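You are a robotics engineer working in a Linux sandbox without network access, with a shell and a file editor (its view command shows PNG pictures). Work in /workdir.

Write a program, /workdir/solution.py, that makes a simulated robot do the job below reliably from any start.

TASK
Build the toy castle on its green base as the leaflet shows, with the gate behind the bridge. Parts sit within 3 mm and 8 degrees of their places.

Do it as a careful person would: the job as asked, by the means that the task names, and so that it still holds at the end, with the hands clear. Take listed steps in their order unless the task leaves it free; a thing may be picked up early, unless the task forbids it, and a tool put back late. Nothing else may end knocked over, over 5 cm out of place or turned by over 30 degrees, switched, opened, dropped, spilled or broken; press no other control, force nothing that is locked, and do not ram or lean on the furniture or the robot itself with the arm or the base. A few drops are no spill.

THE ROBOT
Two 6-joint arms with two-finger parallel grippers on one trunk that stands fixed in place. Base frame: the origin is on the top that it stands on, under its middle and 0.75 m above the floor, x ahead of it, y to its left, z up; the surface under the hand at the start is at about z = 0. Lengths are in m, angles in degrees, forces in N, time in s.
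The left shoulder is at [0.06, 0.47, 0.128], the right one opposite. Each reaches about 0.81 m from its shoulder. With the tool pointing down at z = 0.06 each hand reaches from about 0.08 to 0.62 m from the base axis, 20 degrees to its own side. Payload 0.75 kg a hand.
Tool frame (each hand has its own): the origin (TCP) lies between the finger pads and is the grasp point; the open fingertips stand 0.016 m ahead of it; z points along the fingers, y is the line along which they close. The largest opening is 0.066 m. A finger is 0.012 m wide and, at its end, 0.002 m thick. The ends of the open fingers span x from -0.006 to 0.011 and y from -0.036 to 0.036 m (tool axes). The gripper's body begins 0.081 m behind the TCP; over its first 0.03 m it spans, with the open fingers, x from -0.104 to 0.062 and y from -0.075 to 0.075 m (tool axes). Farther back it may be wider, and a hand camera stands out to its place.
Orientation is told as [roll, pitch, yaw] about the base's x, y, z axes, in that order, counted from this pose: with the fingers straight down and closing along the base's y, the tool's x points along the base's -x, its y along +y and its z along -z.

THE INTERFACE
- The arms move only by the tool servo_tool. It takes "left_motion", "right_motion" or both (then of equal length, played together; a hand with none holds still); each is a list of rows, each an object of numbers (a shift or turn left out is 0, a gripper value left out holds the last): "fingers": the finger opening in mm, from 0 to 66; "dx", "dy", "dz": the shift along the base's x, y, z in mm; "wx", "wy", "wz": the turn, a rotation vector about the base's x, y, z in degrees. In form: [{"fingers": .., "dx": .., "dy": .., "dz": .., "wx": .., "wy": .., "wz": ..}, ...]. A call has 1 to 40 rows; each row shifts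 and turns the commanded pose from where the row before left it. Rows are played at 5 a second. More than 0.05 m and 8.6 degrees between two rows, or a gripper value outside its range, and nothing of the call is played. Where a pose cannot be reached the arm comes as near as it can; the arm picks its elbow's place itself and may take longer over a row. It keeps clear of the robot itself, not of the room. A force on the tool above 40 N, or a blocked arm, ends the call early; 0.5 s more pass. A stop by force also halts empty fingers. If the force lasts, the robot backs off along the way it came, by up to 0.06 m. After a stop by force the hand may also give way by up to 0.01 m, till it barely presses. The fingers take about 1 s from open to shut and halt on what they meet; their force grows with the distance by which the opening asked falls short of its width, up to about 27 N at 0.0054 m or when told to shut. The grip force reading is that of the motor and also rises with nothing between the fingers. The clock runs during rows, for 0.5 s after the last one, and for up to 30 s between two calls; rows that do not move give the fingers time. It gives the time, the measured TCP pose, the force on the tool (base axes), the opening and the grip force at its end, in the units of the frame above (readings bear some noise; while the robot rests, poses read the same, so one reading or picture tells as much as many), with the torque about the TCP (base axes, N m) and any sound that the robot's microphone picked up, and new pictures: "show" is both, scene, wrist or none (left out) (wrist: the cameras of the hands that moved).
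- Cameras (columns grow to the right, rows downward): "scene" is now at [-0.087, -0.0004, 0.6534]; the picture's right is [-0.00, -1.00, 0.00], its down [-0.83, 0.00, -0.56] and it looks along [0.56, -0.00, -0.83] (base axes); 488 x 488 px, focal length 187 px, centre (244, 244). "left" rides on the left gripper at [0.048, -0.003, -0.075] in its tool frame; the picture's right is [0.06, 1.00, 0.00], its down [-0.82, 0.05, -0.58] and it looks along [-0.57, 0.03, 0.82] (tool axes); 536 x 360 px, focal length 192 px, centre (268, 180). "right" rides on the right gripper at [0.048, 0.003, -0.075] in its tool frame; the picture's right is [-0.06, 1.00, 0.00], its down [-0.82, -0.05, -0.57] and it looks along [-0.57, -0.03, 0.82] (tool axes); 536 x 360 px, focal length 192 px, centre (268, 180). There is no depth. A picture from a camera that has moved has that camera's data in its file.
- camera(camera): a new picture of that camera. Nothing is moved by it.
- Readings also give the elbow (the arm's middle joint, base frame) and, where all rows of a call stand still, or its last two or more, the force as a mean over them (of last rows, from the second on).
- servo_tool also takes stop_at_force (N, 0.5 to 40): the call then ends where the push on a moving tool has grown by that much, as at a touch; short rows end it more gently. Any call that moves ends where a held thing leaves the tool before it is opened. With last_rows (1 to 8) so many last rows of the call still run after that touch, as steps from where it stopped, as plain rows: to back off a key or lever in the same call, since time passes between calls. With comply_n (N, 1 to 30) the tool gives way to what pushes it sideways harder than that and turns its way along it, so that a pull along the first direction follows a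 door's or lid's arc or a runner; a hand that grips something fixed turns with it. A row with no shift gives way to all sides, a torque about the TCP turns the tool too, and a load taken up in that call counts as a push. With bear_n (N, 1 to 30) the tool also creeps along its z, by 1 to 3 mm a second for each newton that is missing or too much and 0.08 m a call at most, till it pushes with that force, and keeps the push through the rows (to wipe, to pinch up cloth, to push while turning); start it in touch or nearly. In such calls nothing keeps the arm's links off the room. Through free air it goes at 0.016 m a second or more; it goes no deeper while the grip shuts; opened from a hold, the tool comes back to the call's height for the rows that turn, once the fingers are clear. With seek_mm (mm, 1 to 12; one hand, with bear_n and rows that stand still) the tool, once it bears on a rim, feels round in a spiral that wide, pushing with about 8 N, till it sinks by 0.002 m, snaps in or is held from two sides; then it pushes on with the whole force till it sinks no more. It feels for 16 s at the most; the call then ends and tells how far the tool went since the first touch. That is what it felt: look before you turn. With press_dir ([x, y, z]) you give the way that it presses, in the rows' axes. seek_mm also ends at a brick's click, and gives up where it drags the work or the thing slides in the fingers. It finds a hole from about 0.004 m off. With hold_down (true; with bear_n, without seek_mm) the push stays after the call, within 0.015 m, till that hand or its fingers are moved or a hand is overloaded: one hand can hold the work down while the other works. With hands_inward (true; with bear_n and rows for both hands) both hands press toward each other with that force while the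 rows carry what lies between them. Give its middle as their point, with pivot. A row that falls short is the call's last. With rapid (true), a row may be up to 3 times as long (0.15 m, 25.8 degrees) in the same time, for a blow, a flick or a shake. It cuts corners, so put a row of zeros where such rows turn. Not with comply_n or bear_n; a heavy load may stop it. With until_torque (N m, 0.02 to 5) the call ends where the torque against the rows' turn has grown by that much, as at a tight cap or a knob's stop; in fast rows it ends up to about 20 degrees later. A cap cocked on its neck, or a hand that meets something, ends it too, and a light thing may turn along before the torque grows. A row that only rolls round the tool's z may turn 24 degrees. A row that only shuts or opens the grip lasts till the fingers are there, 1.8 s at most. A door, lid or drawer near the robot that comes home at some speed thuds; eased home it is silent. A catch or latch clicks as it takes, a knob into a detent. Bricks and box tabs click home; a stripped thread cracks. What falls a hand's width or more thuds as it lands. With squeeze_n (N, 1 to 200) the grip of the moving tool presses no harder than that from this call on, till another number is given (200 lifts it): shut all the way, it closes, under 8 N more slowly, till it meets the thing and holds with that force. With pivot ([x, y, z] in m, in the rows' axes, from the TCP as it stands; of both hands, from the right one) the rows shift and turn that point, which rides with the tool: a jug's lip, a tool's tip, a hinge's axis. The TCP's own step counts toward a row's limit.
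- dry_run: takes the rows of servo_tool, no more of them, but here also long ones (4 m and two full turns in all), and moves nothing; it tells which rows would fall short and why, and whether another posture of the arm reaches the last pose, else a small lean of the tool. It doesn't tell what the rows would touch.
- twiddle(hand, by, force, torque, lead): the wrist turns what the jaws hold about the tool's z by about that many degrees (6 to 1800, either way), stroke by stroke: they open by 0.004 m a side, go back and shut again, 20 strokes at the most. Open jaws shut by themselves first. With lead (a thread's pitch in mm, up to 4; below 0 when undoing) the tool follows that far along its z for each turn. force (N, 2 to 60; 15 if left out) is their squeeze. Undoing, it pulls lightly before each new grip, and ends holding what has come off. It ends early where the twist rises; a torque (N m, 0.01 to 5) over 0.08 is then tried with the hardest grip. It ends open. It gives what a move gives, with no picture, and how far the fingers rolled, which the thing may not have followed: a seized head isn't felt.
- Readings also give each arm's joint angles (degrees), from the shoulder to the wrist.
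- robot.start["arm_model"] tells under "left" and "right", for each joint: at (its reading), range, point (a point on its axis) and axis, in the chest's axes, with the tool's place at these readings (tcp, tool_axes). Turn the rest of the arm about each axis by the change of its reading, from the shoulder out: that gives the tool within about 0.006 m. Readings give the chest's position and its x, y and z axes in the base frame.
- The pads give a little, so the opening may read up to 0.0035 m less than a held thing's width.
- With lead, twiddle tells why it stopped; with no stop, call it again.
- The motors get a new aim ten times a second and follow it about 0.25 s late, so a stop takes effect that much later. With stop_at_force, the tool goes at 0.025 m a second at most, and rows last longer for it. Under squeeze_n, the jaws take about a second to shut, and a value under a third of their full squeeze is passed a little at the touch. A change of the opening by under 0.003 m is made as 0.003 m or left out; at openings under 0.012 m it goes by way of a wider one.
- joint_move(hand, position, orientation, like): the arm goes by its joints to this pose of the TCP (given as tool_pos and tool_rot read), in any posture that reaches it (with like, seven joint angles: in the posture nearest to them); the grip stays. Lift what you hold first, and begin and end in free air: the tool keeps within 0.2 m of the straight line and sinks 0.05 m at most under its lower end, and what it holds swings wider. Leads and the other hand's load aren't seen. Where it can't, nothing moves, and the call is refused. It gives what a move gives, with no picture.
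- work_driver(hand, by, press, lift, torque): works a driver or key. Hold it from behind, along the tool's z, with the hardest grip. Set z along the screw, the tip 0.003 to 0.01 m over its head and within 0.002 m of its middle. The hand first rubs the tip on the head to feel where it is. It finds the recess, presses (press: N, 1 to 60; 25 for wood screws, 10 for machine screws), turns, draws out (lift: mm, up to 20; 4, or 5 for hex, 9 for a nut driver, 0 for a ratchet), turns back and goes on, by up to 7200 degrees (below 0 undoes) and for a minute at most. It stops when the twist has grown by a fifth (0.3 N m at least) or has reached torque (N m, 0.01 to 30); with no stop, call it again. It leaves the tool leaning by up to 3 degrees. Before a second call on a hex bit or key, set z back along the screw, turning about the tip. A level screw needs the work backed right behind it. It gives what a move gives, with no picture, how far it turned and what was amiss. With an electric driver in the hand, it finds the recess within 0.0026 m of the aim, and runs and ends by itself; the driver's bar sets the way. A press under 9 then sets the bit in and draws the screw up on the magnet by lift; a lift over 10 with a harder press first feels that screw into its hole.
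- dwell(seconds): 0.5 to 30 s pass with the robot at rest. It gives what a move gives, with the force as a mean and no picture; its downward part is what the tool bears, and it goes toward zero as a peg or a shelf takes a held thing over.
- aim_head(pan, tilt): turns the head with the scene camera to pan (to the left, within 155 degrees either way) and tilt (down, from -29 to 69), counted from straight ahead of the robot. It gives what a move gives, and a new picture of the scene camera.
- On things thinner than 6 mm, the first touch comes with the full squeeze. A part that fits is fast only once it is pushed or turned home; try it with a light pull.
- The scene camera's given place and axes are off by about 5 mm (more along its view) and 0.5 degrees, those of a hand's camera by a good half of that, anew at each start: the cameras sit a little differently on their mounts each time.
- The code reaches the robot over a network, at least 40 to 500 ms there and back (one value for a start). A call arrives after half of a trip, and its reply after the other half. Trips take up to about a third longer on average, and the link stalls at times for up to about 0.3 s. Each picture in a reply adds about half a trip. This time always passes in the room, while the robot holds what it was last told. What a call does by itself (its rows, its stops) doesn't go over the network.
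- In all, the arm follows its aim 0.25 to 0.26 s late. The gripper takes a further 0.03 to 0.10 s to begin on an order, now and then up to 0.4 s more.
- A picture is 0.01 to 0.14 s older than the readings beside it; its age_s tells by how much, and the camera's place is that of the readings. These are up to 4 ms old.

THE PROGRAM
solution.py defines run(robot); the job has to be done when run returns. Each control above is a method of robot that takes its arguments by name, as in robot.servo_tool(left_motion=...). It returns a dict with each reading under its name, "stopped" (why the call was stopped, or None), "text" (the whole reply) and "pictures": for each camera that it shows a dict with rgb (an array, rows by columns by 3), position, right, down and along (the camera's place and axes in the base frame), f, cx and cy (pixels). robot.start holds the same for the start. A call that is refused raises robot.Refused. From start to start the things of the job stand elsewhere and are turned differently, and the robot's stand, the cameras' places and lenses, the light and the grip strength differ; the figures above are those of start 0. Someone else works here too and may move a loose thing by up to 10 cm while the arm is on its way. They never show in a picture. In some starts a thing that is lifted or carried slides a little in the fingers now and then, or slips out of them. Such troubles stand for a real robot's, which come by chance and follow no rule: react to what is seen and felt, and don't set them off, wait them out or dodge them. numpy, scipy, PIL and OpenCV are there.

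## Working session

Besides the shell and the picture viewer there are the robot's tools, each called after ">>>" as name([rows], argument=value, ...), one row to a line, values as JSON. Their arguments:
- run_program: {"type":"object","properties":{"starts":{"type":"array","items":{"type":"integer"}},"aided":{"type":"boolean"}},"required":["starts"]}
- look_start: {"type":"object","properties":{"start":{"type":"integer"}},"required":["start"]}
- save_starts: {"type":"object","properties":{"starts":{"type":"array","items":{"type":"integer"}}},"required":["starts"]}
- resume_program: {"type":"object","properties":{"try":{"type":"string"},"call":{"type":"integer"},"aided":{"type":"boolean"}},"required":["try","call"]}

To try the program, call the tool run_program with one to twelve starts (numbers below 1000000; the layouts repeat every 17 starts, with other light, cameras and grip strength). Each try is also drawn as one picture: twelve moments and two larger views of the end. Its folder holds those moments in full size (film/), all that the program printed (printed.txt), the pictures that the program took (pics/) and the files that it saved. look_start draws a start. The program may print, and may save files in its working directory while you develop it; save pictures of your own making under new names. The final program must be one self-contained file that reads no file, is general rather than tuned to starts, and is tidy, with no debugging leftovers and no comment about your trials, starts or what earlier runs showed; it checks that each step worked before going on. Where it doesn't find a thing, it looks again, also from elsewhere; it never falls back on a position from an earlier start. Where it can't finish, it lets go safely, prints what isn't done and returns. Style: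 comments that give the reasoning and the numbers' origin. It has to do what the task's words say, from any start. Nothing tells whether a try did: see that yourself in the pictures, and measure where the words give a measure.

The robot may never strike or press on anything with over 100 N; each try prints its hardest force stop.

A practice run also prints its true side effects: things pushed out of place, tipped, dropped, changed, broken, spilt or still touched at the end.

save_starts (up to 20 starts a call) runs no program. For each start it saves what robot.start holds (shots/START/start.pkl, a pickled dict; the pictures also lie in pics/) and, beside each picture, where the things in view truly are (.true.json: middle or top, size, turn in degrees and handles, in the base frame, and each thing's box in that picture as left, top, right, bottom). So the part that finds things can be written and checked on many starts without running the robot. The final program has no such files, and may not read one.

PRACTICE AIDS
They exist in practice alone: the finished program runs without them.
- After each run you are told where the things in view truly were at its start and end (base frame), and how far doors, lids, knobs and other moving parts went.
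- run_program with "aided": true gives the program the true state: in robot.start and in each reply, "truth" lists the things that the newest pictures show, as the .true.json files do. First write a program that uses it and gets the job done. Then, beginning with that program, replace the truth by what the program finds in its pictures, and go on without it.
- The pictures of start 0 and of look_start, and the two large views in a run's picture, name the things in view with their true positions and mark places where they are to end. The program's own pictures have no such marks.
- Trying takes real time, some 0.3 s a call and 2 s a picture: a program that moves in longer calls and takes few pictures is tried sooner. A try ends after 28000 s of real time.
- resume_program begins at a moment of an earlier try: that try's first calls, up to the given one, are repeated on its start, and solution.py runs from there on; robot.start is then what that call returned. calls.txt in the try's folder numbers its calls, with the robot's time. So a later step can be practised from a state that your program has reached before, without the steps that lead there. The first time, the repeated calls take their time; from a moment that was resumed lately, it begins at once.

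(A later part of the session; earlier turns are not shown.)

```bash
cd /workdir && cat src/c_vision.py
```

```text
from b_shapes import *  #DEV


# ---------------------------------------------------------------------------------------------
# Vision: poses are found by laying the shapes' edges on the edges in the pictures.
# ---------------------------------------------------------------------------------------------

class Body:
    """Something with a pose: a part, a hand or a camera. It moves along with its parent."""

    def __init__(self, T, shape=None, parent=None):
        self.T, self.shape, self.parent = T, shape, parent
        self.bounded = self.box = None

    def line(self):
        return [self] + (self.parent.line() if self.parent else [])

    def middle(self):
        return carry(self.T, self.shape.middle) if self.shape else self.T[:3, 3]

    def meets(self, eye, rays):
        to = self.middle() - eye
        if not len(rays) or to @ to - max((unit(rays) @ to).max(), 0) ** 2 > self.shape.radius ** 2:
            return np.ones(len(rays))
        return self.shape.meets(carry(inverse(self.T), eye), rays @ self.T[:3, :3])

    def bounds(self):
        if self.bounded is not self.T:
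            corners = carry(self.T, self.shape.corners)
            self.bounded, self.box = self.T, (corners.min(0), corners.max(0))
        return self.box

    def lowest(self):
        return self.bounds()[0][2]

    def gap(self, other):
        """Clearance to another body, as far as it is under 25 mm."""
        gap = 25.0
        low = np.maximum(self.bounds()[0], other.bounds()[0]) - gap
        high = np.minimum(self.bounds()[1], other.bounds()[1]) + gap
        if (low + gap < high).all():
            for a, b in ((self, other), (other, self)):
                points = carry(a.T, a.shape.skin)
                points = points[((points > low) & (points < high)).all(1)]
                gap = b.shape.distance(carry(inverse(b.T), points)).min(initial=gap)
        return gap

    def overlaps(self, other):
        """Whether they cannot both be there. A peg may reach into this one, for that may be hollow."""
        skin, inside = (other.shape.distance(carry(inverse(other.T) @ self.T, points))
                        for points in (self.shape.skin, self.shape.inside[:100]))
        return skin.min() < -3 or (inside < 0).mean() > 0.25


class Thing(Body):
    """Its parent is the arm while it is held, and the base once it is built in. `home` is then the
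    middle of its place, in the base's frame."""

    def __init__(self, kind, T):
        super().__init__(T, SHAPES[kind])
        self.kind, self.votes, self.home = kind, np.zeros(FACINGS.get(kind, 1)), None


class View(Body):
    """A picture and the pose of the camera that took it."""

    def __init__(self, picture, T, parent=None):
        super().__init__(T, None, parent)
        self.rgb = picture["rgb"].astype(np.float32)
        self.f = picture["f"]
        self.centre = np.array([picture["cx"], picture["cy"]]) - 0.5  # pixel middles are whole
        self.hidden = np.zeros(self.rgb.shape[:2], bool)
        self.smooth = cv2.GaussianBlur(self.rgb, (0, 0), 0.6)
        self.slopes = [cv2.Scharr(self.smooth, -1, *order) / 32 for order in ((1, 0), (0, 1))]
        # Slope of an edge that is just clearly there: the grain plus 2 % of the brightness.
        self.faint = 2.0 + 0.02 * cv2.blur(self.rgb.mean(2), (5, 5))
        self.maps = {}

    def pixels(self, local):
        """Pixels of points given in the camera's axes."""
        return self.centre + self.f * local[..., :2] / np.maximum(local[..., 2:], 1.0)

    def index(self, pixels):
        """Row and column of each pixel, and whether it is in the picture and not hidden."""
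        height, width = self.hidden.shape
        column = np.clip(pixels[..., 0] + 0.5, 0, width - 1).astype(int)
        row = np.clip(pixels[..., 1] + 0.5, 0, height - 1).astype(int)
        inside = (column > 2) & (column < width - 3) & (row > 2) & (row < height - 3)
        return row, column, inside & ~self.hidden[row, column]

    def locate(self, points):
        return self.index(self.pixels(carry(inverse(self.T), points)))

    def share(self, body):
        """How much of the body is in the picture."""
        return self.locate(carry(body.T, body.shape.skin))[2].mean()

    def cover(self, bodies, margin):
        """The pixels that these bodies cover, and `margin` more round them."""
        cover = np.zeros(self.hidden.shape, np.uint8)
        for body in bodies:
            for solid in body.shape.solids:
                local = carry(inverse(self.T) @ body.T, solid.corners)
                front, back = local[local[:, 2] >= 5], local[local[:, 2] < 5]
                cut = [a + (b - a) * (a[2] - 5) / (a[2] - b[2]) for a in front for b in back]
                if len(front):
                    outline = self.pixels(np.vstack([front, *cut])).round().astype(np.int32)
                    cv2.fillConvexPoly(cover, cv2.convexHull(outline), 1)
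        return cv2.dilate(cover, np.ones((2 * margin + 1,) * 2, np.uint8)) > 0

    def edge_points(self, body, blockers, spacing=3.0):
        """The points on the body's edges that this camera sees, about `spacing` pixels apart: their
        numbers in the shape, their pixels, the edges' normals and the length that each stands for."""
        shape = body.shape
        to_camera = inverse(self.T) @ body.T
        sight = shape.points - inverse(to_camera)[:3, 3]
        left, right = (np.einsum("ij,ij->i", sight, side) < 0 for side in (shape.left, shape.right))
        local = carry(to_camera, shape.points)
        pixels = self.pixels(local)
        facing = np.where(shape.soft, left ^ right, left | right)
        ids = np.flatnonzero(facing & self.index(pixels)[2] & (local[:, 2] > 15))
        along = self.pixels(local[ids] + shape.steps[ids] @ to_camera[:3, :3].T) - pixels[ids]
        length = np.linalg.norm(along, axis=1)
        thin = np.diff(np.cumsum(length) // spacing, prepend=-1) > 0
        ids, along, length = ids[thin], along[thin], np.maximum(length[thin], spacing)
        rays = carry(body.T, shape.points[ids] + 0.15 * shape.out[ids]) - self.T[:3, 3]
        seen = np.ones(len(ids), bool)
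        for blocker in blockers if len(ids) else ():
            seen[seen] = blocker.meets(self.T[:3, 3], rays[seen]) == 1
        return ids[seen], pixels[ids[seen]], unit(along[seen, ::-1] * [-1, 1]), length[seen]

    def edges_near(self, pixels, normals, reach):
        """For each point the four clearest edges along its normal: distances and clearness (0..1)."""
        step = max(0.5, reach / 10)
        ts = np.arange(-reach - step, reach + 1.5 * step, step)
        line = pixels[:, None] + ts[:, None] * normals[:, None]
        across = along = 0
        for aside in (-1.5, 0, 1.5):
            at = (line + aside * (normals[:, ::-1] * [-1, 1])[:, None]).astype(np.float32)
            gx, gy = (cv2.remap(s, at, None, cv2.INTER_CUBIC) / 3 for s in self.slopes)
            across = across + gx * normals[:, :1, None] + gy * normals[:, 1:, None]
            along = along + gy * normals[:, :1, None] - gx * normals[:, 1:, None]
        across, along = np.linalg.norm(across, axis=2), np.linalg.norm(along, axis=2)
        before, here, after = across[:, :-2], across[:, 1:-1], across[:, 2:]
        row, column, usable = self.index(line[:, 1:-1])
        peak = (here > before) & (here >= after) & (here > 2 * along[:, 1:-1]) & usable
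        place = ts[1:-1] + step * (after - before) / np.maximum(4 * here - 2 * before - 2 * after, 1e-6)
        # A sharpened picture has a halo beside each edge: a peak next to a far higher one is not real.
        crest = cv2.dilate(across, np.ones((1, 2 * round(2.5 / step) + 1), np.uint8))[:, 1:-1]
        clear = here ** 2 / (here ** 2 + self.faint[row, column] ** 2)
        clear *= peak * np.minimum(1, 2 * here / (crest + 1e-6)) ** 2
        best = np.argsort(-clear, axis=1)[:, :4]
        return np.take_along_axis(place * peak, best, 1), np.take_along_axis(clear, best, 1)

    def edge_map(self, spread):
        """For eight directions, how near each pixel is to a clear edge of that direction (0..1)."""
        if spread not in self.maps:
            gx, gy = self.slopes
            xx, yy, xy = (cv2.blur((a * b).sum(2), (3, 3)) for a, b in ((gx, gx), (gy, gy), (gx, gy)))
            power = np.hypot(xx - yy, 2 * xy)
            angle = np.arctan2(2 * xy, xx - yy)
            clear = power / (power + 4 * self.faint ** 2) * ~self.hidden
            layers = [clear * np.maximum(np.cos(angle - k * np.pi / 4), 0) ** 2 for k in range(8)]
            layers = [cv2.dilate(layer.astype(np.float32), np.ones((spread, spread), np.uint8)) for layer in layers]
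            layers = [cv2.GaussianBlur(layer, (0, 0), 0.3 * spread) for layer in layers]
            self.maps[spread] = np.array(layers, np.float16)
        return self.maps[spread]

    def edge_values(self, local, normals, spread):
        """How well each edge point (camera axes) lies on an edge, and where it is in the picture."""
        layer = np.rint(np.arctan2(normals[..., 1], normals[..., 0]) * 8 / np.pi).astype(int) % 8
        row, column, usable = self.index(self.pixels(local))
        return self.edge_map(spread)[layer, row, column].astype(np.float32), row, column, usable

    def tints(self):
        """Each pixel's colour against that of the table, in the terms of TINTS."""
        if "tints" not in self.maps:
            log = np.log(self.smooth + 4)
            tints = np.dstack([log.mean(2), log[..., 0] - log[..., 1], log[..., 1] - log[..., 2]])
            # The table is the brighter half of what is nearly colourless in the working area.
            row, column, usable = self.locate(grid(np.arange(40, 500, 10), span(540, 10), [0]))
            table = tints[row[usable], column[usable]]
            table = table[np.abs(table[:, 1:] - [0.04, 0.1]).max(1) < 0.18]
            if len(table) < 20:
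                table = tints.reshape(-1, 3)
            self.maps["tints"] = tints - np.median(table[table[:, 0] >= np.median(table[:, 0])], 0) + [0.05, 0, 0]
        return self.maps["tints"]

    def tint_map(self, kind):
        """How well each pixel's colour suits this kind of thing (0..1)."""
        if kind not in self.maps:
            middle, spread = TINTS[kind]
            misfit = (((self.tints() - middle) / spread) ** 2).sum(2) / 2.5
            self.maps[kind] = (1 / (1 + misfit ** 2)).astype(np.float16)
        return self.maps[kind]


class Match:
    """The bodies' edge points in one view, each with the picture's edges near it."""

    def __init__(self, view, bodies, blockers, reach):
        self.view, self.bodies = view, bodies
        found = [view.edge_points(body, blockers) for body in bodies]
        self.owner = np.concatenate([np.full(len(f[0]), k) for k, f in enumerate(found)])
        self.ids, self.pixels, self.normals, self.length = map(np.concatenate, zip(*found))
        self.places, self.clear = np.zeros((2, 0, 4))
        self.trust = np.ones(len(self.ids))
        if not len(self.ids):
            return
        self.places, self.clear = view.edges_near(self.pixels, self.normals, reach)
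        # Edges that run side by side (the two rims of a chamfer) melt into one in the picture.
        # Trust those less, and leave an edge in the picture to the model's edge nearest to it.
        a, b = cKDTree(self.pixels).query_pairs(5.0, output_type="ndarray").T
        a, b = np.r_[a, b], np.r_[b, a]
        gap = ((self.pixels[b] - self.pixels[a]) * self.normals[a]).sum(1)
        beside = (np.abs((self.normals[a] * self.normals[b]).sum(1)) > 0.9) & (np.abs(gap) > 0.4)
        room = np.full((2, len(self.ids)), 9.0)
        np.minimum.at(room, ((gap[beside] > 0).astype(int), a[beside]), np.abs(gap[beside]))
        self.trust = np.clip(room.min(0) / 4, 0.3, 1) ** 2
        if reach <= 2.5:
            self.clear *= (self.places > -room[0, :, None] / 2 - 0.2) & (self.places < room[1, :, None] / 2 + 0.2)

    def misses(self, tolerance):
        """At the present poses: the points, how far each is from its best edge, the belief in that
        pairing, and how the miss grows as the point moves."""
        points = np.vstack([carry(body.T, body.shape.points[self.ids[self.owner == k]])
                            for k, body in enumerate(self.bodies)])
        local = carry(inverse(self.view.T), points)
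        moved = ((self.view.pixels(local) - self.pixels) * self.normals).sum(1)
        miss = moved[:, None] - self.places
        belief = self.clear / (1 + (miss / tolerance) ** 2) ** 2
        best = belief.argmax(1)[:, None]
        miss, belief = (np.take_along_axis(x, best, 1)[:, 0] for x in (miss, belief))
        slope = np.c_[self.normals, -(self.normals * local[:, :2]).sum(1) / local[:, 2]]
        return points, miss, belief, slope * self.view.f / local[:, 2:] @ self.view.T[:3, :3].T


class Fit:
    """Moves what is in `free` until the bodies' edges lie on those of the pictures.

    `free` maps a body, a hand or a view to the doubt in its pose against its parent: a covariance
    or six deviations (three shifts, three turns, base axes). `others` only hide things or ride
    along. Each stage looks for edges within a narrower reach (pixels)."""

    def __init__(self, views, bodies, free, others=(), reaches=(6, 3.5, 2, 2)):
        blockers = list(dict.fromkeys([*bodies, *others]))
        self.movers = list(free)
        self.riders = {link for body in [*views, *blockers] for link in body.line()}
        self.prior = block_diag(*(np.linalg.inv(doubt) if np.ndim(doubt) == 2 else np.diag(np.power(doubt, -2.0))
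                                  for doubt in free.values()))
        self.gone = np.zeros(len(self.prior))
        for reach in reaches:
            self.matches = [Match(view, bodies, blockers, reach) for view in views]
            for _ in range(4):
                self.improve(max(0.7, reach * 0.4))
        self.tally = {body: np.zeros(2) for body in bodies}
        for match in self.matches:
            weight = match.length * match.trust
            good = weight * np.minimum(1, 1.5 * match.misses(1.2)[2])
            for k, body in enumerate(bodies):
                self.tally[body] += good[match.owner == k].sum(), weight[match.owner == k].sum()

    def rows(self, match, points, slope):
        """How each miss grows with each mover's six numbers."""
        J = np.zeros((len(points), len(self.prior)))
        for k, mover in enumerate(self.movers):
            carried = np.array([mover in body.line() for body in match.bodies], float)
            sign = carried[match.owner] - (mover in match.view.line())
            lever = np.radians(np.cross(points - mover.middle(), slope))
            J[:, 6 * k:6 * k + 6] = sign[:, None] * np.c_[slope, lever]
        return J

    def improve(self, tolerance):
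        self.information, pull = self.prior, self.prior @ self.gone
        for match in self.matches:
            points, miss, belief, slope = match.misses(tolerance)
            # Errors are alike along an edge: 20 pixels of it count as one reading, good to 0.25.
            weight = belief * match.trust * match.length / 20 / 0.25 ** 2
            J = self.rows(match, points, slope)
            self.information = self.information + J.T @ (J * weight[:, None])
            pull = pull + J.T @ (weight * miss)
        step = -np.linalg.solve(self.information, pull)
        self.gone += step
        motions = {m: nudge(s, m.middle()) for m, s in zip(self.movers, step.reshape(-1, 6))}
        for rider in self.riders:
            for link in rider.line():
                if link in motions:
                    rider.T = motions[link] @ rider.T

    def doubt(self, mover):
        k = 6 * self.movers.index(mover)
        return np.linalg.inv(self.information)[k:k + 6, k:k + 6]

    def seen(self, body):
        """Length of the body's edges that should be in sight, in pixels."""
        return self.tally.get(body, (0, 0))[1]

    def shows(self, thing):
        """Whether that is enough to judge by. The flag is small, but nothing else is as red."""
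        return self.seen(thing) > (35 if thing.kind == "flag" else 70)

    def quality(self, body):
        """Share of them that was found: 0.6 to 0.9 for a true pose, under 0.45 for a false one."""
        return self.tally.get(body, (0, 0))[0] / max(self.seen(body), 1.0)

    def evidence(self, body):
        return (self.quality(body) - 0.45) * self.seen(body)


def peaks(options, scores, apart, count):
    """Numbers of the best options, no two of them nearer than `apart`."""
    chosen, scores = [], np.array(scores, float)
    while len(chosen) < count and scores.max(initial=-np.inf) > -np.inf:
        chosen.append(scores.argmax())
        scores[np.linalg.norm(options - options[chosen[-1]], axis=1) < apart] = -np.inf
    return chosen


def likely_steps(view, bodies, blockers, steps, pivot, spread=5, count=3):
    """Of many motions of the bodies (six numbers each, base axes, about the pivot), the few that
    lay their edges best on the picture's."""
    found = [(body, *view.edge_points(body, blockers, 5.0)) for body in bodies]
    points = np.vstack([carry(body.T, body.shape.points[ids]) for body, ids, *_ in found])
    if len(points) < 10:
        return []
    some = np.unique(np.linspace(0, len(points) - 1, 160).astype(int))
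    points, normals = points[some], np.vstack([f[3] for f in found])[some]
    turns = view.T[:3, :3].T @ Rotation.from_rotvec(steps[:, 3:], degrees=True).as_matrix()
    shifts = carry(inverse(view.T), pivot + steps[:, :3])
    local = np.float32(points - pivot) @ np.float32(turns.transpose(0, 2, 1)) + np.float32(shifts[:, None])
    values, _, _, usable = view.edge_values(local, normals, spread)
    where = view.pixels(local[:, ::20]).reshape(len(steps), -1)
    apart = 1.2 * spread * np.sqrt(where.shape[1] / 2)
    return [nudge(steps[k], pivot) for k in peaks(where, np.where(usable, values, 0.25).mean(1), apart, count)]
```

```bash
cd /workdir && cat src/d_search.py
```

```text
from c_vision import *  #DEV


# ---------------------------------------------------------------------------------------------
# Finding things whose place is not known.
# ---------------------------------------------------------------------------------------------

CELL = 55.0  # within this width a thing shows nearly the same edges
SPOTS = grid(span(CELL / 2, 5), span(CELL / 2, 5), [0]).astype(np.float32)
STANDING = (3, 3, 0.05, 0.05, 0.05, 4)  # doubts in the pose of a thing that stands on a level top
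LYING = (3, 3, 2, 4, 4, 4)


def twins(kind):
    return [pose(yaw=yaw) for yaw in range(0, 360, REPEAT[kind])]


def upright(kind):
    """Poses to try for a standing thing. Which of its six corners is which is settled afterwards."""
    if kind == "leaflet":
        return [pose(yaw=yaw) for yaw in span(18, 3)]
    whole, step = {"base": (60, 4), "tower": (60, 10), "flag": (360, 20)}.get(kind, (REPEAT[kind], 10))
    return [pose(yaw=yaw) for yaw in range(0, whole, step)]


def tipping(kind, T):
    """The tilt at which a part that rests at T would fall over. The weight of a hollow part may be
    centred up to a fifth of its height above its shape's middle, so there are several answers."""
    shape = SHAPES[kind]
    corners, rise = carry(T, shape.corners), np.ptp(shape.corners[:, 2]) / 5 * (kind in HOLLOW)
    middles = carry(T, shape.inside.mean(0) + np.outer(np.linspace(0, rise, 5), UP))
    foot = ConvexHull(corners[corners[:, 2] < 0.3, :2]).equations
    return np.degrees(np.arctan2(-(middles[:, :2] @ foot[:, :2].T + foot[:, 2]).max(1), middles[:, 2]))


def righting(up):
    """The shortest turn that makes this direction point up."""
    axis = np.cross(up, UP) if up[2] > -0.999 else np.eye(3)[0]
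    return unit(axis) * np.degrees(np.arccos(np.clip(up[2], -1, 1)))


@functools.cache
def rests(kind, repeats=True):
    """The ways in which a part can rest on the table, upright first: on each side of its hull
    where it is not about to tip. Without `repeats`, those that look alike are given once."""
    middle, found = SHAPES[kind].inside.mean(0), [np.eye(4)]
    for plane in sorted(Solid(SHAPES[kind].corners).planes, key=lambda p: -(p[:3] @ middle + p[3])):
        R = turn(righting(-plane[:3]))
        T = pose(-(plane[:3] @ middle + plane[3]) * UP - R @ middle, R)
        alike = [known @ twin for known in found for twin in twins(kind)[:1 if repeats else None]]
        if all(T[2, :3] @ known[2, :3] < 0.97 for known in alike) and tipping(kind, T).max() > 3:
            found.append(T)
    return found


def settled(kind, T, floor=0.0):
    """Where a part comes to rest that is left at T: it tips onto the nearest of its sides."""
    rest = max(rests(kind), key=lambda rest: rest[2, :3] @ T[2, :3])
    corners = carry(T, SHAPES[kind].corners)
    T = nudge(np.r_[0, 0, 0, righting(T[:3, :3] @ rest[2, :3])], corners[corners[:, 2].argmin()]) @ T
    return shifted(T, (floor - Body(T, SHAPES[kind]).lowest()) * UP)


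def is_resting(thing):
    """Whether it is flat on the table, and does not lean on anything."""
    return norm(offset(thing.T, settled(thing.kind, thing.T))) < 1


def is_standing(thing):
    return lean_of(thing.T) < 1 and abs(thing.T[2, 3]) < 1


def toppled(kind):
    return [pose(yaw=yaw) @ rest for rest in rests(kind, False)[1:] for yaw in range(0, 360, 12)]


def cells(xs, ys, z=0.0):
    return grid(np.arange(xs[0], xs[1] + 1, CELL), np.arange(ys[0], ys[1] + 1, CELL), [z])


def score_cell(kind, cell, postures, view, taken):
    """The best spot in this cell for each posture, by colour and by edges: (score, pose)."""
    shape, far = SHAPES[kind], norm(view.T[:3, 3] - cell)

    def tint(points):
        row, column, usable = view.locate(points)
        usable &= ~taken[row, column]
        return (view.tint_map(kind)[row, column] * usable).sum(-1, float) / (usable.sum(-1) + 0.2 * points.shape[-2])

    if tint((cell + SPOTS[::2, None] + np.outer([4, 20, 45], UP))[:, :, None]).max() < 0.3:
        return []
    found = []
    for posture in postures:
        body = Body(shifted(posture, cell), shape)
        tints = tint(carry(body.T, shape.inside[:24]) + SPOTS[:, None])
        good = np.flatnonzero(tints > 0.35)
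        if len(good):
            ids, _, normals, _ = view.edge_points(body, (), 4.0)
            points = carry(inverse(view.T) @ body.T, shape.points[ids]).astype(np.float32)
            blur = 3 if far > 350 else 5 if far > 190 else 9  # about what 5 mm look like from there
            shifts = SPOTS[good] @ view.T[:3, :3]
            values, row, column, usable = view.edge_values(points + shifts[:, None], normals, blur)
            usable &= ~taken[row, column]
            scores = (values * usable).sum(1) / (usable.sum(1) + 15) * np.sqrt(tints[good])
            found.append((scores.max(), shifted(body.T, SPOTS[good[scores.argmax()]])))
    return found


def face(thing, views, others, doubt, reaches=(2.5, 2)):
    """Little tells which way round a tower or the base is, so each picture has a vote."""
    start, tries, rolls = thing.T, [], is_resting(thing) and not is_standing(thing)
    for k in range(len(thing.votes)):
        thing.T = start @ pose(yaw=360 * k / len(thing.votes))
        if rolls:  # a tower lies higher on its ribs than on its side
            thing.T = shifted(thing.T, -thing.lowest() * UP)
        thing.votes[k] += Fit(views, [thing], {thing: doubt}, others, reaches).evidence(thing)
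        tries.append(thing.T)
    best = thing.votes.argmax()
    thing.T, thing.votes = tries[best], np.roll(thing.votes, -best)


def find_pennant(flag, views, others, favour=15):
    """The flag's edges fit at nearly any turn, so its pennant is found by colour. Red pixels speak
    for a turn, colourless ones against it, and those between (a roof, or glare) not at all. The
    flag is turned where that beats its present turn by `favour` pixels."""
    yaws, votes = span(179, 3), 0
    for view in views:
        eye = view.T[:3, 3]
        front = [body for body in others if norm(body.middle() - eye) < norm(flag.middle() - eye)
                 and body.shape is not SHAPES["base"]]
        red = np.interp(view.tints()[..., 1], (0.03, 0.12, 0.45, 0.6), (-1, 0, 0, 1))
        red[view.hidden | view.cover([Body(flag.T, POLE), *front], 1)] = 0
        votes += np.array([red[view.cover([Body(flag.T @ pose(yaw=yaw), PENNANT)], 0)].sum() for yaw in yaws])
    if votes.max() > votes[np.abs(yaws) < 5].max() + favour:
        trace("  pennant", yaws[votes.argmax()], round(votes.max()), round(votes[np.abs(yaws) < 5].max()), versus(flag))  #DEV
        flag.T = flag.T @ pose(yaw=yaws[votes.argmax()])


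def tint_of(thing, view, others):
    """How well the colours suit a thing at its pose."""
    points = carry(thing.T, thing.shape.inside[:150])
    row, column, usable = view.locate(points)
    for other in others:
        if other is not thing and other.shape is not SHAPES["base"]:  # things may lie on the base
            usable &= other.meets(view.T[:3, 3], points - view.T[:3, 3]) == 1
    return view.tint_map(thing.kind)[row[usable], column[usable]].sum(dtype=float) / max(usable.sum(), 1)


def levelled(thing, views, others):
    """A fallen part and its fit: flat on the table, unless the pictures clearly say otherwise."""
    level = copy.copy(thing)
    level.T = settled(thing.kind, thing.T)
    fit = Fit(views, [thing], {thing: LYING}, others, (2,))
    level_fit = Fit(views, [level], {level: STANDING}, others)
    if norm(offset(thing.T, level.T)) < 4 or level_fit.evidence(level) > 0.85 * fit.evidence(thing):
        return level, level_fit
    return thing, fit


def search(kind, count, view, where, postures, others, doubt=STANDING):
    """Things of this kind in the cells `where`, apart from the known `others`: (merit, thing).
    A thing that the picture's border cuts is easily mistaken, so it is left to another picture."""
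    taken = view.cover([body for body in others if body.shape is not SHAPES["base"]], 1)
    guesses = [guess for cell in where for guess in score_cell(kind, cell, postures, view, taken)]
    guesses = sorted((guess for guess in guesses if guess[0] > 0.2), key=lambda guess: -guess[0])[:300]
    guesses = [(score, T) for score, T in guesses if view.share(Body(T, SHAPES[kind])) > 0.7]
    marks = np.array([[*carry(T, SHAPES[kind].middle), *(25 * T[:3, 2])] for _, T in guesses])
    found = []
    for k in peaks(marks, [score for score, _ in guesses], 10, 2 * count + 4):
        thing = Thing(kind, guesses[k][1])
        fit = Fit([view], [thing], {thing: doubt}, others, (6, 4, 2.5, 2))
        if kind in (*FACINGS, "flag") and fit.quality(thing) > 0.35:
            if kind == "flag":
                find_pennant(thing, [view], others, 0)
            face(thing, [view], others, doubt)
            fit = Fit([view], [thing], {thing: doubt}, others, (3, 2))
        if doubt is not STANDING and fit.quality(thing) > 0.5:
            thing, fit = levelled(thing, [view], others)
        tint = tint_of(thing, view, others)
        trace("   cand", kind, round(guesses[k][0], 2), thing.T[:3, 3].round(), round(yaw_of(thing.T)), round(lean_of(thing.T)), f"q {fit.quality(thing):.2f} seen {fit.seen(thing):.0f} tint {tint:.2f}", level=3)  #DEV
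        if fit.quality(thing) > 0.57 and fit.shows(thing) and tint > 0.55:
            found.append((fit.evidence(thing) * tint, thing))
    return sorted(found, key=lambda pair: -pair[0])


def first_met(bodies, eye, rays):
    return np.min([body.meets(eye, rays) for body in bodies], 0)


class Witness:
    """Tells for many poses at once how well a part there would suit a picture. The known `others`
    may hide it, and edges that they account for do not speak for it."""

    def __init__(self, view, kind, others):
        self.view, self.kind = copy.copy(view), kind
        pixels = grid(*(range(0, size, 2) for size in view.hidden.shape))[:, ::-1]
        rays = np.c_[(pixels - view.centre) / view.f, np.ones(len(pixels))] @ view.T[:3, :3].T
        self.depth = 1000 * first_met(others, view.T[:3, 3], 1000 * rays).reshape(len(view.hidden) // 2, -1)
        known = np.zeros(view.hidden.shape, np.uint8)
        for body in others:
            known[view.index(view.edge_points(body, others, 1.0)[1])[:2]] = 1
        new = cv2.dilate(known, np.ones((3, 3), np.uint8))[..., None] == 0
        self.view.slopes, self.view.maps = [slope * new for slope in view.slopes], {}

    def evidence(self, turns, shifts, blur):
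        """The length of the edges that are found, less a quarter of all that should be in sight."""
        view, shape = self.view, SHAPES[self.kind]
        turns = (turns.transpose(0, 2, 1) @ view.T[:3, :3]).astype(np.float32)
        shifts = carry(inverse(view.T), shifts)[:, None].astype(np.float32)
        inside = shape.inside[:30] @ turns + shifts
        row, column, usable = view.index(view.pixels(inside))
        usable &= inside[..., 2] < self.depth[row // 2, column // 2]
        tint = (view.tint_map(self.kind)[row, column] * usable).sum(1, float) / (usable.sum(1) + 1)
        some = np.linspace(0, len(shape.points) - 1, 130).astype(int)
        local, steps, *sides = (vectors[some].astype(np.float32) @ turns
                                for vectors in (shape.points, shape.steps, shape.left, shape.right))
        local += shifts
        left, right = ((local * side).sum(2) < 0 for side in sides)
        along = view.pixels(local + steps) - view.pixels(local)
        values, row, column, usable = view.edge_values(local, along[..., ::-1] * [-1, 1], blur)
        usable &= np.where(shape.soft[some], left ^ right, left | right)
        usable &= local[..., 2] < self.depth[row // 2, column // 2] + 3
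        return ((values * tint[:, None] - 0.25) * usable * np.linalg.norm(along, axis=2)).sum(1)


def rummage(kind, views, centre, reach, others):
    """Likely poses within `reach` of the centre for a part that may lean on others, turned any way.
    Poses are drawn at random and let down onto what is known; the best are varied, ever less."""
    shape, chance, count = SHAPES[kind], np.random.default_rng(0), 5000
    witnesses = [Witness(view, kind, others) for view in views]
    xs, eye = span(reach + 100, 3), np.r_[centre[:2], 1e5]
    heights = eye[2] * (1 - first_met(others, eye, grid(xs, xs, [-eye[2]]))).reshape(len(xs), -1)
    heights = cv2.erode(heights, np.ones((3, 3), np.uint8))  # so that it can sink in beside a wall
    skin = np.vstack([shape.corners[::2], shape.skin[::6]]) - shape.middle
    postures = [T[:3, :3] for T in rests(kind) + 3 * [np.eye(4)]]
    turns = np.array([turn(0, 0, chance.uniform(0, 360)) @ postures[k % len(postures)] for k in range(count)])
    turns = np.vstack([turns, Rotation.random(2 * count, chance).as_matrix()])
    spots = chance.uniform(-reach, reach, (len(turns), 2))
    for size, blur in zip((14, 12, 10, 8, 6, 5, 4, 3, 2, 0), (13, 13, 9, 9, 9, 5, 5, 5, 3, 3)):  # mm, pixels
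        points = skin @ turns.transpose(0, 2, 1)
        i, j = np.clip((points[..., :2] + spots[:, None] - xs[0]) / 3 + 0.5, 0, len(xs) - 1).astype(int).T
        middles = np.c_[centre[:2] + spots, (heights[i, j].T - points[..., 2]).max(1)]
        shifts = middles - turns @ shape.middle
        scores = np.concatenate([sum(witness.evidence(turns[batch], shifts[batch], blur) for witness in witnesses)
                                 for batch in np.array_split(np.arange(len(turns)), 6)])
        best = peaks(np.c_[middles, shape.radius * turns[..., 2], 20 * turns[..., 0]], scores, size + 14, 5 * size + 6)
        trace("   rumm", size, blur, scores[best[:5]], middles[best[0]], turns[best[0], :, 2], level=3)  #DEV
        parents = np.r_[best, chance.choice(best, count)]
        scatter = np.vstack([np.zeros((len(best), 5)), chance.normal(0, size, (count, 5))])
        turns = Rotation.from_rotvec(scatter[:, 2:] / shape.radius).as_matrix() @ turns[parents]
        spots = spots[parents] + scatter[:, :2]
    return [pose(shifts[k], turns[n]) for n, k in enumerate(best)]
```

```bash
cd /workdir && cat src/e_arm.py
```

```text
from d_search import *  #DEV


# ---------------------------------------------------------------------------------------------
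# An arm: its kinematics, what its readings get wrong, and how it trails its command.
# ---------------------------------------------------------------------------------------------

class Trouble(Exception):
    """A step has not worked. The job goes on from what is then seen."""


# The links are those of robot.start["arm_model"]: waist, shoulder, elbow and a three-axis wrist.
# The ranges stop short of the joints' own, of the straight elbow and of the straight wrist.
AXES = np.eye(3)[[2, 1, 1, 2, 1, 2]]
LENGTHS = (0.0, 305.94, 300.0, 0.0, 0.0, 200.0)
RANGES = np.array([(-135, 135), (-88, 79), (14, 161), (-170, 170), (12, 123), (-171, 171)])
DOWN = np.diag([-1.0, 1.0, -1.0])
WIDEST = 66.0

# The true hand differs from the read one by four sets of six numbers, which are learnt from the
# pictures: the arm's mounting, its joints' zeros, the tool's seat, and a rest that changes from
# posture to posture. These are their sizes, as found by fitting them to many views of the base.
FLAWS = np.array([8, 8, 3, 0.5, 0.5, 1, 0.1, 0.5, 0.5, 3, 2, 3,
                  0.6, 0.6, 0.8, 0.3, 0.3, 0.1, 0.6, 0.6, 0.6, 0.1, 0.1, 0.1])

# Without load, a joint follows once its command leads by this many degrees (stepped to and fro).
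PLAY = np.array([0.13, 0.3, 0.05, 0.13, 0.15, 0.1])


def camera_pose(picture):
    axes = Rotation.from_matrix(np.c_[picture["right"], picture["down"], picture["along"]])
    return pose(1000 * np.array(picture["position"]), axes.as_matrix())


def fingers_at(T, opening, shapes=FINGERS, parent=None):
    return [Body(T @ pose((0, side * opening / 2, 0)), shape, parent) for side, shape in shapes.items()]


class Arm(Body):
    """T is where the hand is believed to be truly; q are the joint angles as they are read."""

    def __init__(self, robot, side):
        super().__init__(np.eye(4), GRIPPER)
        self.robot, self.side, self.sign = robot, side, 1 if side == "left" else -1
        self.shoulder = np.array([60.0, 470.0 * self.sign, 128.0])
        self.flaws, self.doubt = np.zeros(24), np.diag(FLAWS ** 2)
        self.held = None
        self.command = self.reading(robot.start)
        self.q, self.drag = self.solve(self.command), np.zeros((2, 6))
        self.note(robot.start)
        self.told_mount = inverse(self.command) @ camera_pose(robot.start["pictures"][side])
        self.mount = self.find_mount(robot.start["pictures"][side])

    def links(self, q):
        """Poses at the ends of the six links; the last is the tool's."""
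        T, ends = pose(self.shoulder), []
        for angle, axis, length in zip(q, AXES, LENGTHS):
            R = turn(angle * axis)
            T = T @ pose(length * R[:, 2], R)
            ends.append(T)
        return ends

    def solve(self, T):
        """Joint angles for a read pose, elbow up. Beyond the reach the elbow comes out straight."""
        x, y, z = T[:3, 3] - LENGTHS[5] * T[:3, 2] - self.shoulder
        upper, lower = LENGTHS[1:3]
        waist = np.arctan2(y, x)
        elbow = np.arccos(np.clip((x * x + y * y + z * z - upper ** 2 - lower ** 2) / (2 * upper * lower), -1, 1))
        shoulder = np.arctan2(np.hypot(x, y), z) - np.arctan2(lower * np.sin(elbow), upper + lower * np.cos(elbow))
        M = (turn(0, 0, np.degrees(waist)) @ turn(0, np.degrees(shoulder + elbow), 0)).T @ T[:3, :3]
        return np.degrees([waist, shoulder, elbow, np.arctan2(M[1, 2], M[0, 2]),
                           np.arccos(np.clip(M[2, 2], -1, 1)), np.arctan2(M[2, 1], -M[2, 0])])

    def truly(self, q):
        mount, zeros, tool, rest = self.flaws.reshape(4, 6)
        T = nudge(mount, self.shoulder) @ self.links(q + zeros)[-1] @ as_pose(tool)
        return nudge(rest, T[:3, 3]) @ T

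    def joints_for(self, T):
        mount, zeros, tool, rest = self.flaws.reshape(4, 6)
        T = nudge(-rest, T[:3, 3]) @ T
        return self.solve(inverse(nudge(mount, self.shoulder)) @ T @ inverse(as_pose(tool))) - zeros

    @staticmethod
    def spare(q):
        """Degrees by which the joints are within their ranges."""
        return min((q - RANGES[:, 0]).min(), (RANGES[:, 1] - q).min())

    def leverage(self):
        """How the hand's pose changes with each of the flaws."""
        def turns(axes, points):
            return np.vstack([np.radians(np.cross(axes, self.T[:3, 3] - points)).T, axes.T])

        starts = [pose(self.shoulder), *self.links(self.q + self.flaws[6:12])[:-1]]
        axes = np.array([T[:3, :3] @ axis for T, axis in zip(starts, AXES)])
        return np.hstack([np.eye(6, 3), turns(np.eye(3), self.shoulder), turns(axes, np.array(starts)[:, :3, 3]),
                          block_diag(self.T[:3, :3], self.T[:3, :3]), np.eye(6)])

    def pose_doubt(self):
        J = self.leverage()
        return J @ self.doubt @ J.T

    def learn(self, doubt):
        """A picture has moved T, and leaves this doubt in it: a Kalman step for the flaws."""
        before = self.pose_doubt()
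        gain = self.doubt @ self.leverage().T @ np.linalg.inv(before)
        self.flaws = self.flaws + gain @ offset(self.truly(self.q), self.T)
        self.flaws[18:] += offset(self.truly(self.q), self.T)
        self.doubt = self.doubt - gain @ (before - doubt) @ gain.T + np.diag((0.03 * FLAWS) ** 2)

    def reading(self, reply):
        turned = Rotation.from_euler("xyz", reply[f"{self.side}_tool_rot"], degrees=True)
        return pose(1000 * np.array(reply[f"{self.side}_tool_pos"]), turned.as_matrix() @ DOWN)

    def note(self, reply):
        self.opening = 1000 * reply[f"{self.side}_grip_width"]
        self.squeeze = reply[f"{self.side}_gripper_force"]  #DEV
        self.told_joints = reply[f"{self.side}_joint angles"]
        self.arrive(self.reading(reply))

    def arrive(self, read):
        """Take a new reading. The rest of the error is forgotten over some 40 degrees of travel."""
        q = self.solve(read)
        kept = np.r_[np.ones(18), np.full(6, np.exp(-norm(q - self.q) / 40))]
        self.flaws = self.flaws * kept
        self.doubt = self.doubt * np.outer(kept, kept) + np.diag((1 - kept ** 2) * FLAWS ** 2)
        T = self.truly(q)
        if self.held:
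            self.held.T = T @ inverse(self.T) @ self.held.T
        self.q, self.T = q, T

    def find_mount(self, picture):
        """The camera's true place on the hand, from where it sees the fingers. It starts from the
        drawing's place (the mean of the told ones), which is off by 2 to 3 mm along each axis."""
        along = unit(np.array([-0.5735, 0.0343 * self.sign, 0.8184]))
        down = unit(np.cross(along, [0.0597 * self.sign, 0.9982, 0]))
        view = View(picture, pose((47.5, -3 * self.sign, -75.6), np.c_[np.cross(down, along), down, along]))
        fingers = fingers_at(np.eye(4), self.opening, FINGER_EDGES)
        steps = grid(span(8, 1), span(8, 1), span(9, 1.5), [0], [0], [0])
        view.T = inverse(likely_steps(view, fingers, (), steps, np.zeros(3))[0]) @ view.T
        Fit([view], fingers, {view: (3, 3, 3, 0.25, 0.25, 0.25)})
        trace("mount", self.side, view.T[:3, 3])  #DEV
        return view.T

    def view(self):
        """A picture from the hand's camera. Its told place is a fresh reading of the tool's, too."""
        picture = self.robot.camera(camera=self.side)["pictures"][self.side]
        self.arrive(camera_pose(picture) @ inverse(self.told_mount))
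        view = View(picture, self.T @ self.mount, self)
        view.hidden |= view.cover(fingers_at(self.T, self.opening), 3)
        view.hidden[-8:] = True  # the gripper's body may show there
        return view

    def parts(self, T, opening):
        """Gripper, fingers and forearm, with the tool at this pose."""
        forearm = self.links(self.joints_for(T) + self.flaws[6:12])[2]
        return [Body(T, GRIPPER), *fingers_at(T, opening), Body(forearm, FOREARM)]

    def foot(self):
        return Body(nudge(self.flaws[:6], self.shoulder) @ pose(self.shoulder * [1, 1, 0]), PEDESTAL)

    def own_gap(self, T, opening):
        """The hand's clearance to its foot as the robot reckons it, which is by the readings."""
        read, foot = self.links(self.joints_for(T))[-1], Body(pose(self.shoulder * [1, 1, 0]), PEDESTAL)
        return min(map(foot.gap, [Body(read, GRIPPER), *fingers_at(read, opening)]))

    def play(self, rows, **options):
        """Play rows. A stop or a row that falls short leaves the command somewhere else."""
        for first in range(0, len(rows), 40):
            reply = self.robot.servo_tool(**{f"{self.side}_motion": rows[first:first + 40]}, **options)
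            self.note(reply)
            if reply["stopped"]:
                self.command = self.reading(reply)
                raise Trouble(reply["stopped"])
            if "out of reach" in reply["text"]:
                self.anchor()
                raise Trouble(f"the {self.side} arm has fallen short")

    def can_play(self, rows):
        return "short" not in self.robot.dry_run(**{f"{self.side}_motion": rows})["text"]

    def can_reach(self, poses):
        """Whether the robot, which keeps clear of itself, would let the hand go through these poses."""
        aims = [*np.linspace(self.q, self.joints_for(poses[0]), 12), *map(self.joints_for, poses)]
        return self.can_play(self.rows_to(aims, split=False)[0])

    def rows_to(self, aims, split=True):
        """Rows that lead the command through these joint angles, split to keep within a row's limits."""
        rows, command = [], self.command
        for aim in aims:
            step = offset(command, self.links(aim)[-1])
            count = int(max(norm(step[:3]) / 45, norm(step[3:]) / 8)) * split + 1
            rows += [dict(zip(("dx", "dy", "dz", "wx", "wy", "wz"), (step / count).tolist()))] * count
            command = self.links(aim)[-1]
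        return rows, command

    def leads(self, q):
        """What a joint's command must be ahead of it to turn it back, to rest it and to turn it on.
        Shoulder and elbow sag under the links' weight, and their friction grows with that load
        (fitted to readings); `drag` is what this robot has been found to need beyond that."""
        upper, lower = np.sin(np.radians([q[1], q[1] + q[2]]))
        sag = -np.array([0, 0.93 * upper + 0.55 * lower, 0.72 * lower, 0, 0, 0])
        back, on = sag + np.outer([-1, 1], PLAY + 0.5 * np.abs(sag)) + self.drag
        return np.array([back, (back + on) / 2, on])

    def follow(self, path, free=True):
        """Move through these true poses, one to a row. Each joint's command leads it on its way and
        is centred at the end, so that the arm does not creep on. In free air, half of what a joint
        then lacks is added to its lead; the rest may be the aims' scatter of about 0.1 degrees."""
        aims, mark, ways = [], self.q, np.zeros(6, int)
        for q in map(self.joints_for, path):
            if self.spare(q) < min(0, self.spare(self.q)) - 1.5:
                raise Trouble(f"the {self.side} arm cannot reach that far")
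            moved = np.abs(q - mark) > 0.03
            ways, mark = np.where(moved, np.sign(q - mark).astype(int), ways), np.where(moved, q, mark)
            aims.append(q + self.leads(q)[ways + 1, range(6)])
        rows, command = self.rows_to([*aims, aims[-1], aims[-1], q + self.leads(q)[1]])
        if len(path) > 4 and not self.can_play(rows[:40]):
            raise Trouble(f"the {self.side} arm would meet the robot")
        self.command = command
        self.play(rows)
        if np.abs(q - self.q).max() > 8:
            raise Trouble(f"the {self.side} arm is not where it was sent")
        if free:
            self.drag = np.clip(self.drag + (0.3 + 0.2 * np.outer([-1, 1], ways)) * (q - self.q), -1.5, 1.5)

    def glide(self, goal, step=20.0, free=True):
        """Straight to the goal, at `step` mm a row."""
        way = offset(self.T, goal)
        count = int(max(norm(way[:3]), 4 * norm(way[3:])) / step) + 1
        self.follow([between(self.T, goal, (k + 1) / count) for k in range(count)], free)

    def miss(self, goal, point=TIP):
        """How far a point that rides on the tool is from where it should be. Height matters less."""
        error = (carry(goal, point) - carry(self.T, point)) * [1, 1, 0.5]
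        return np.hypot(norm(error), 0.7 * norm(offset(self.T, goal)[3:]))

    def settle(self, goal, tolerance, point=TIP):
        for _ in range(6):
            if self.miss(goal, point) < tolerance:
                break
            self.glide(goal, 10)
            trace("   settle", offset(self.T, goal), "drag", *self.drag, level=2)  #DEV

    def anchor(self):
        """Rows are steps from a command that is not told. A move by joints sets it outright. A nearly
        straight elbow could flip over on its way, so that is bent to 20 degrees, with the hand kept level."""
        bend = max(0, 20 - self.q[2]) * np.array([0, -0.6, 1, 0, -0.4, 0])
        command = self.links(self.q + bend + self.leads(self.q)[1])[-1]
        like = self.told_joints + np.insert(bend, 2, 0)
        angles = Rotation.from_matrix(command[:3, :3] @ DOWN).as_euler("xyz", degrees=True)
        with contextlib.suppress(self.robot.Refused):  # the leads then have more to learn
            self.note(self.robot.joint_move(hand=self.side, position=(command[:3, 3] / 1000).tolist(),
                                            orientation=angles.tolist(), like=like.tolist()))
            self.command = command

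    def set_fingers(self, opening, **options):
        self.play([{"fingers": float(min(opening, WIDEST))}, {"dx": 0.0}, {"dx": 0.0}], **options)
```

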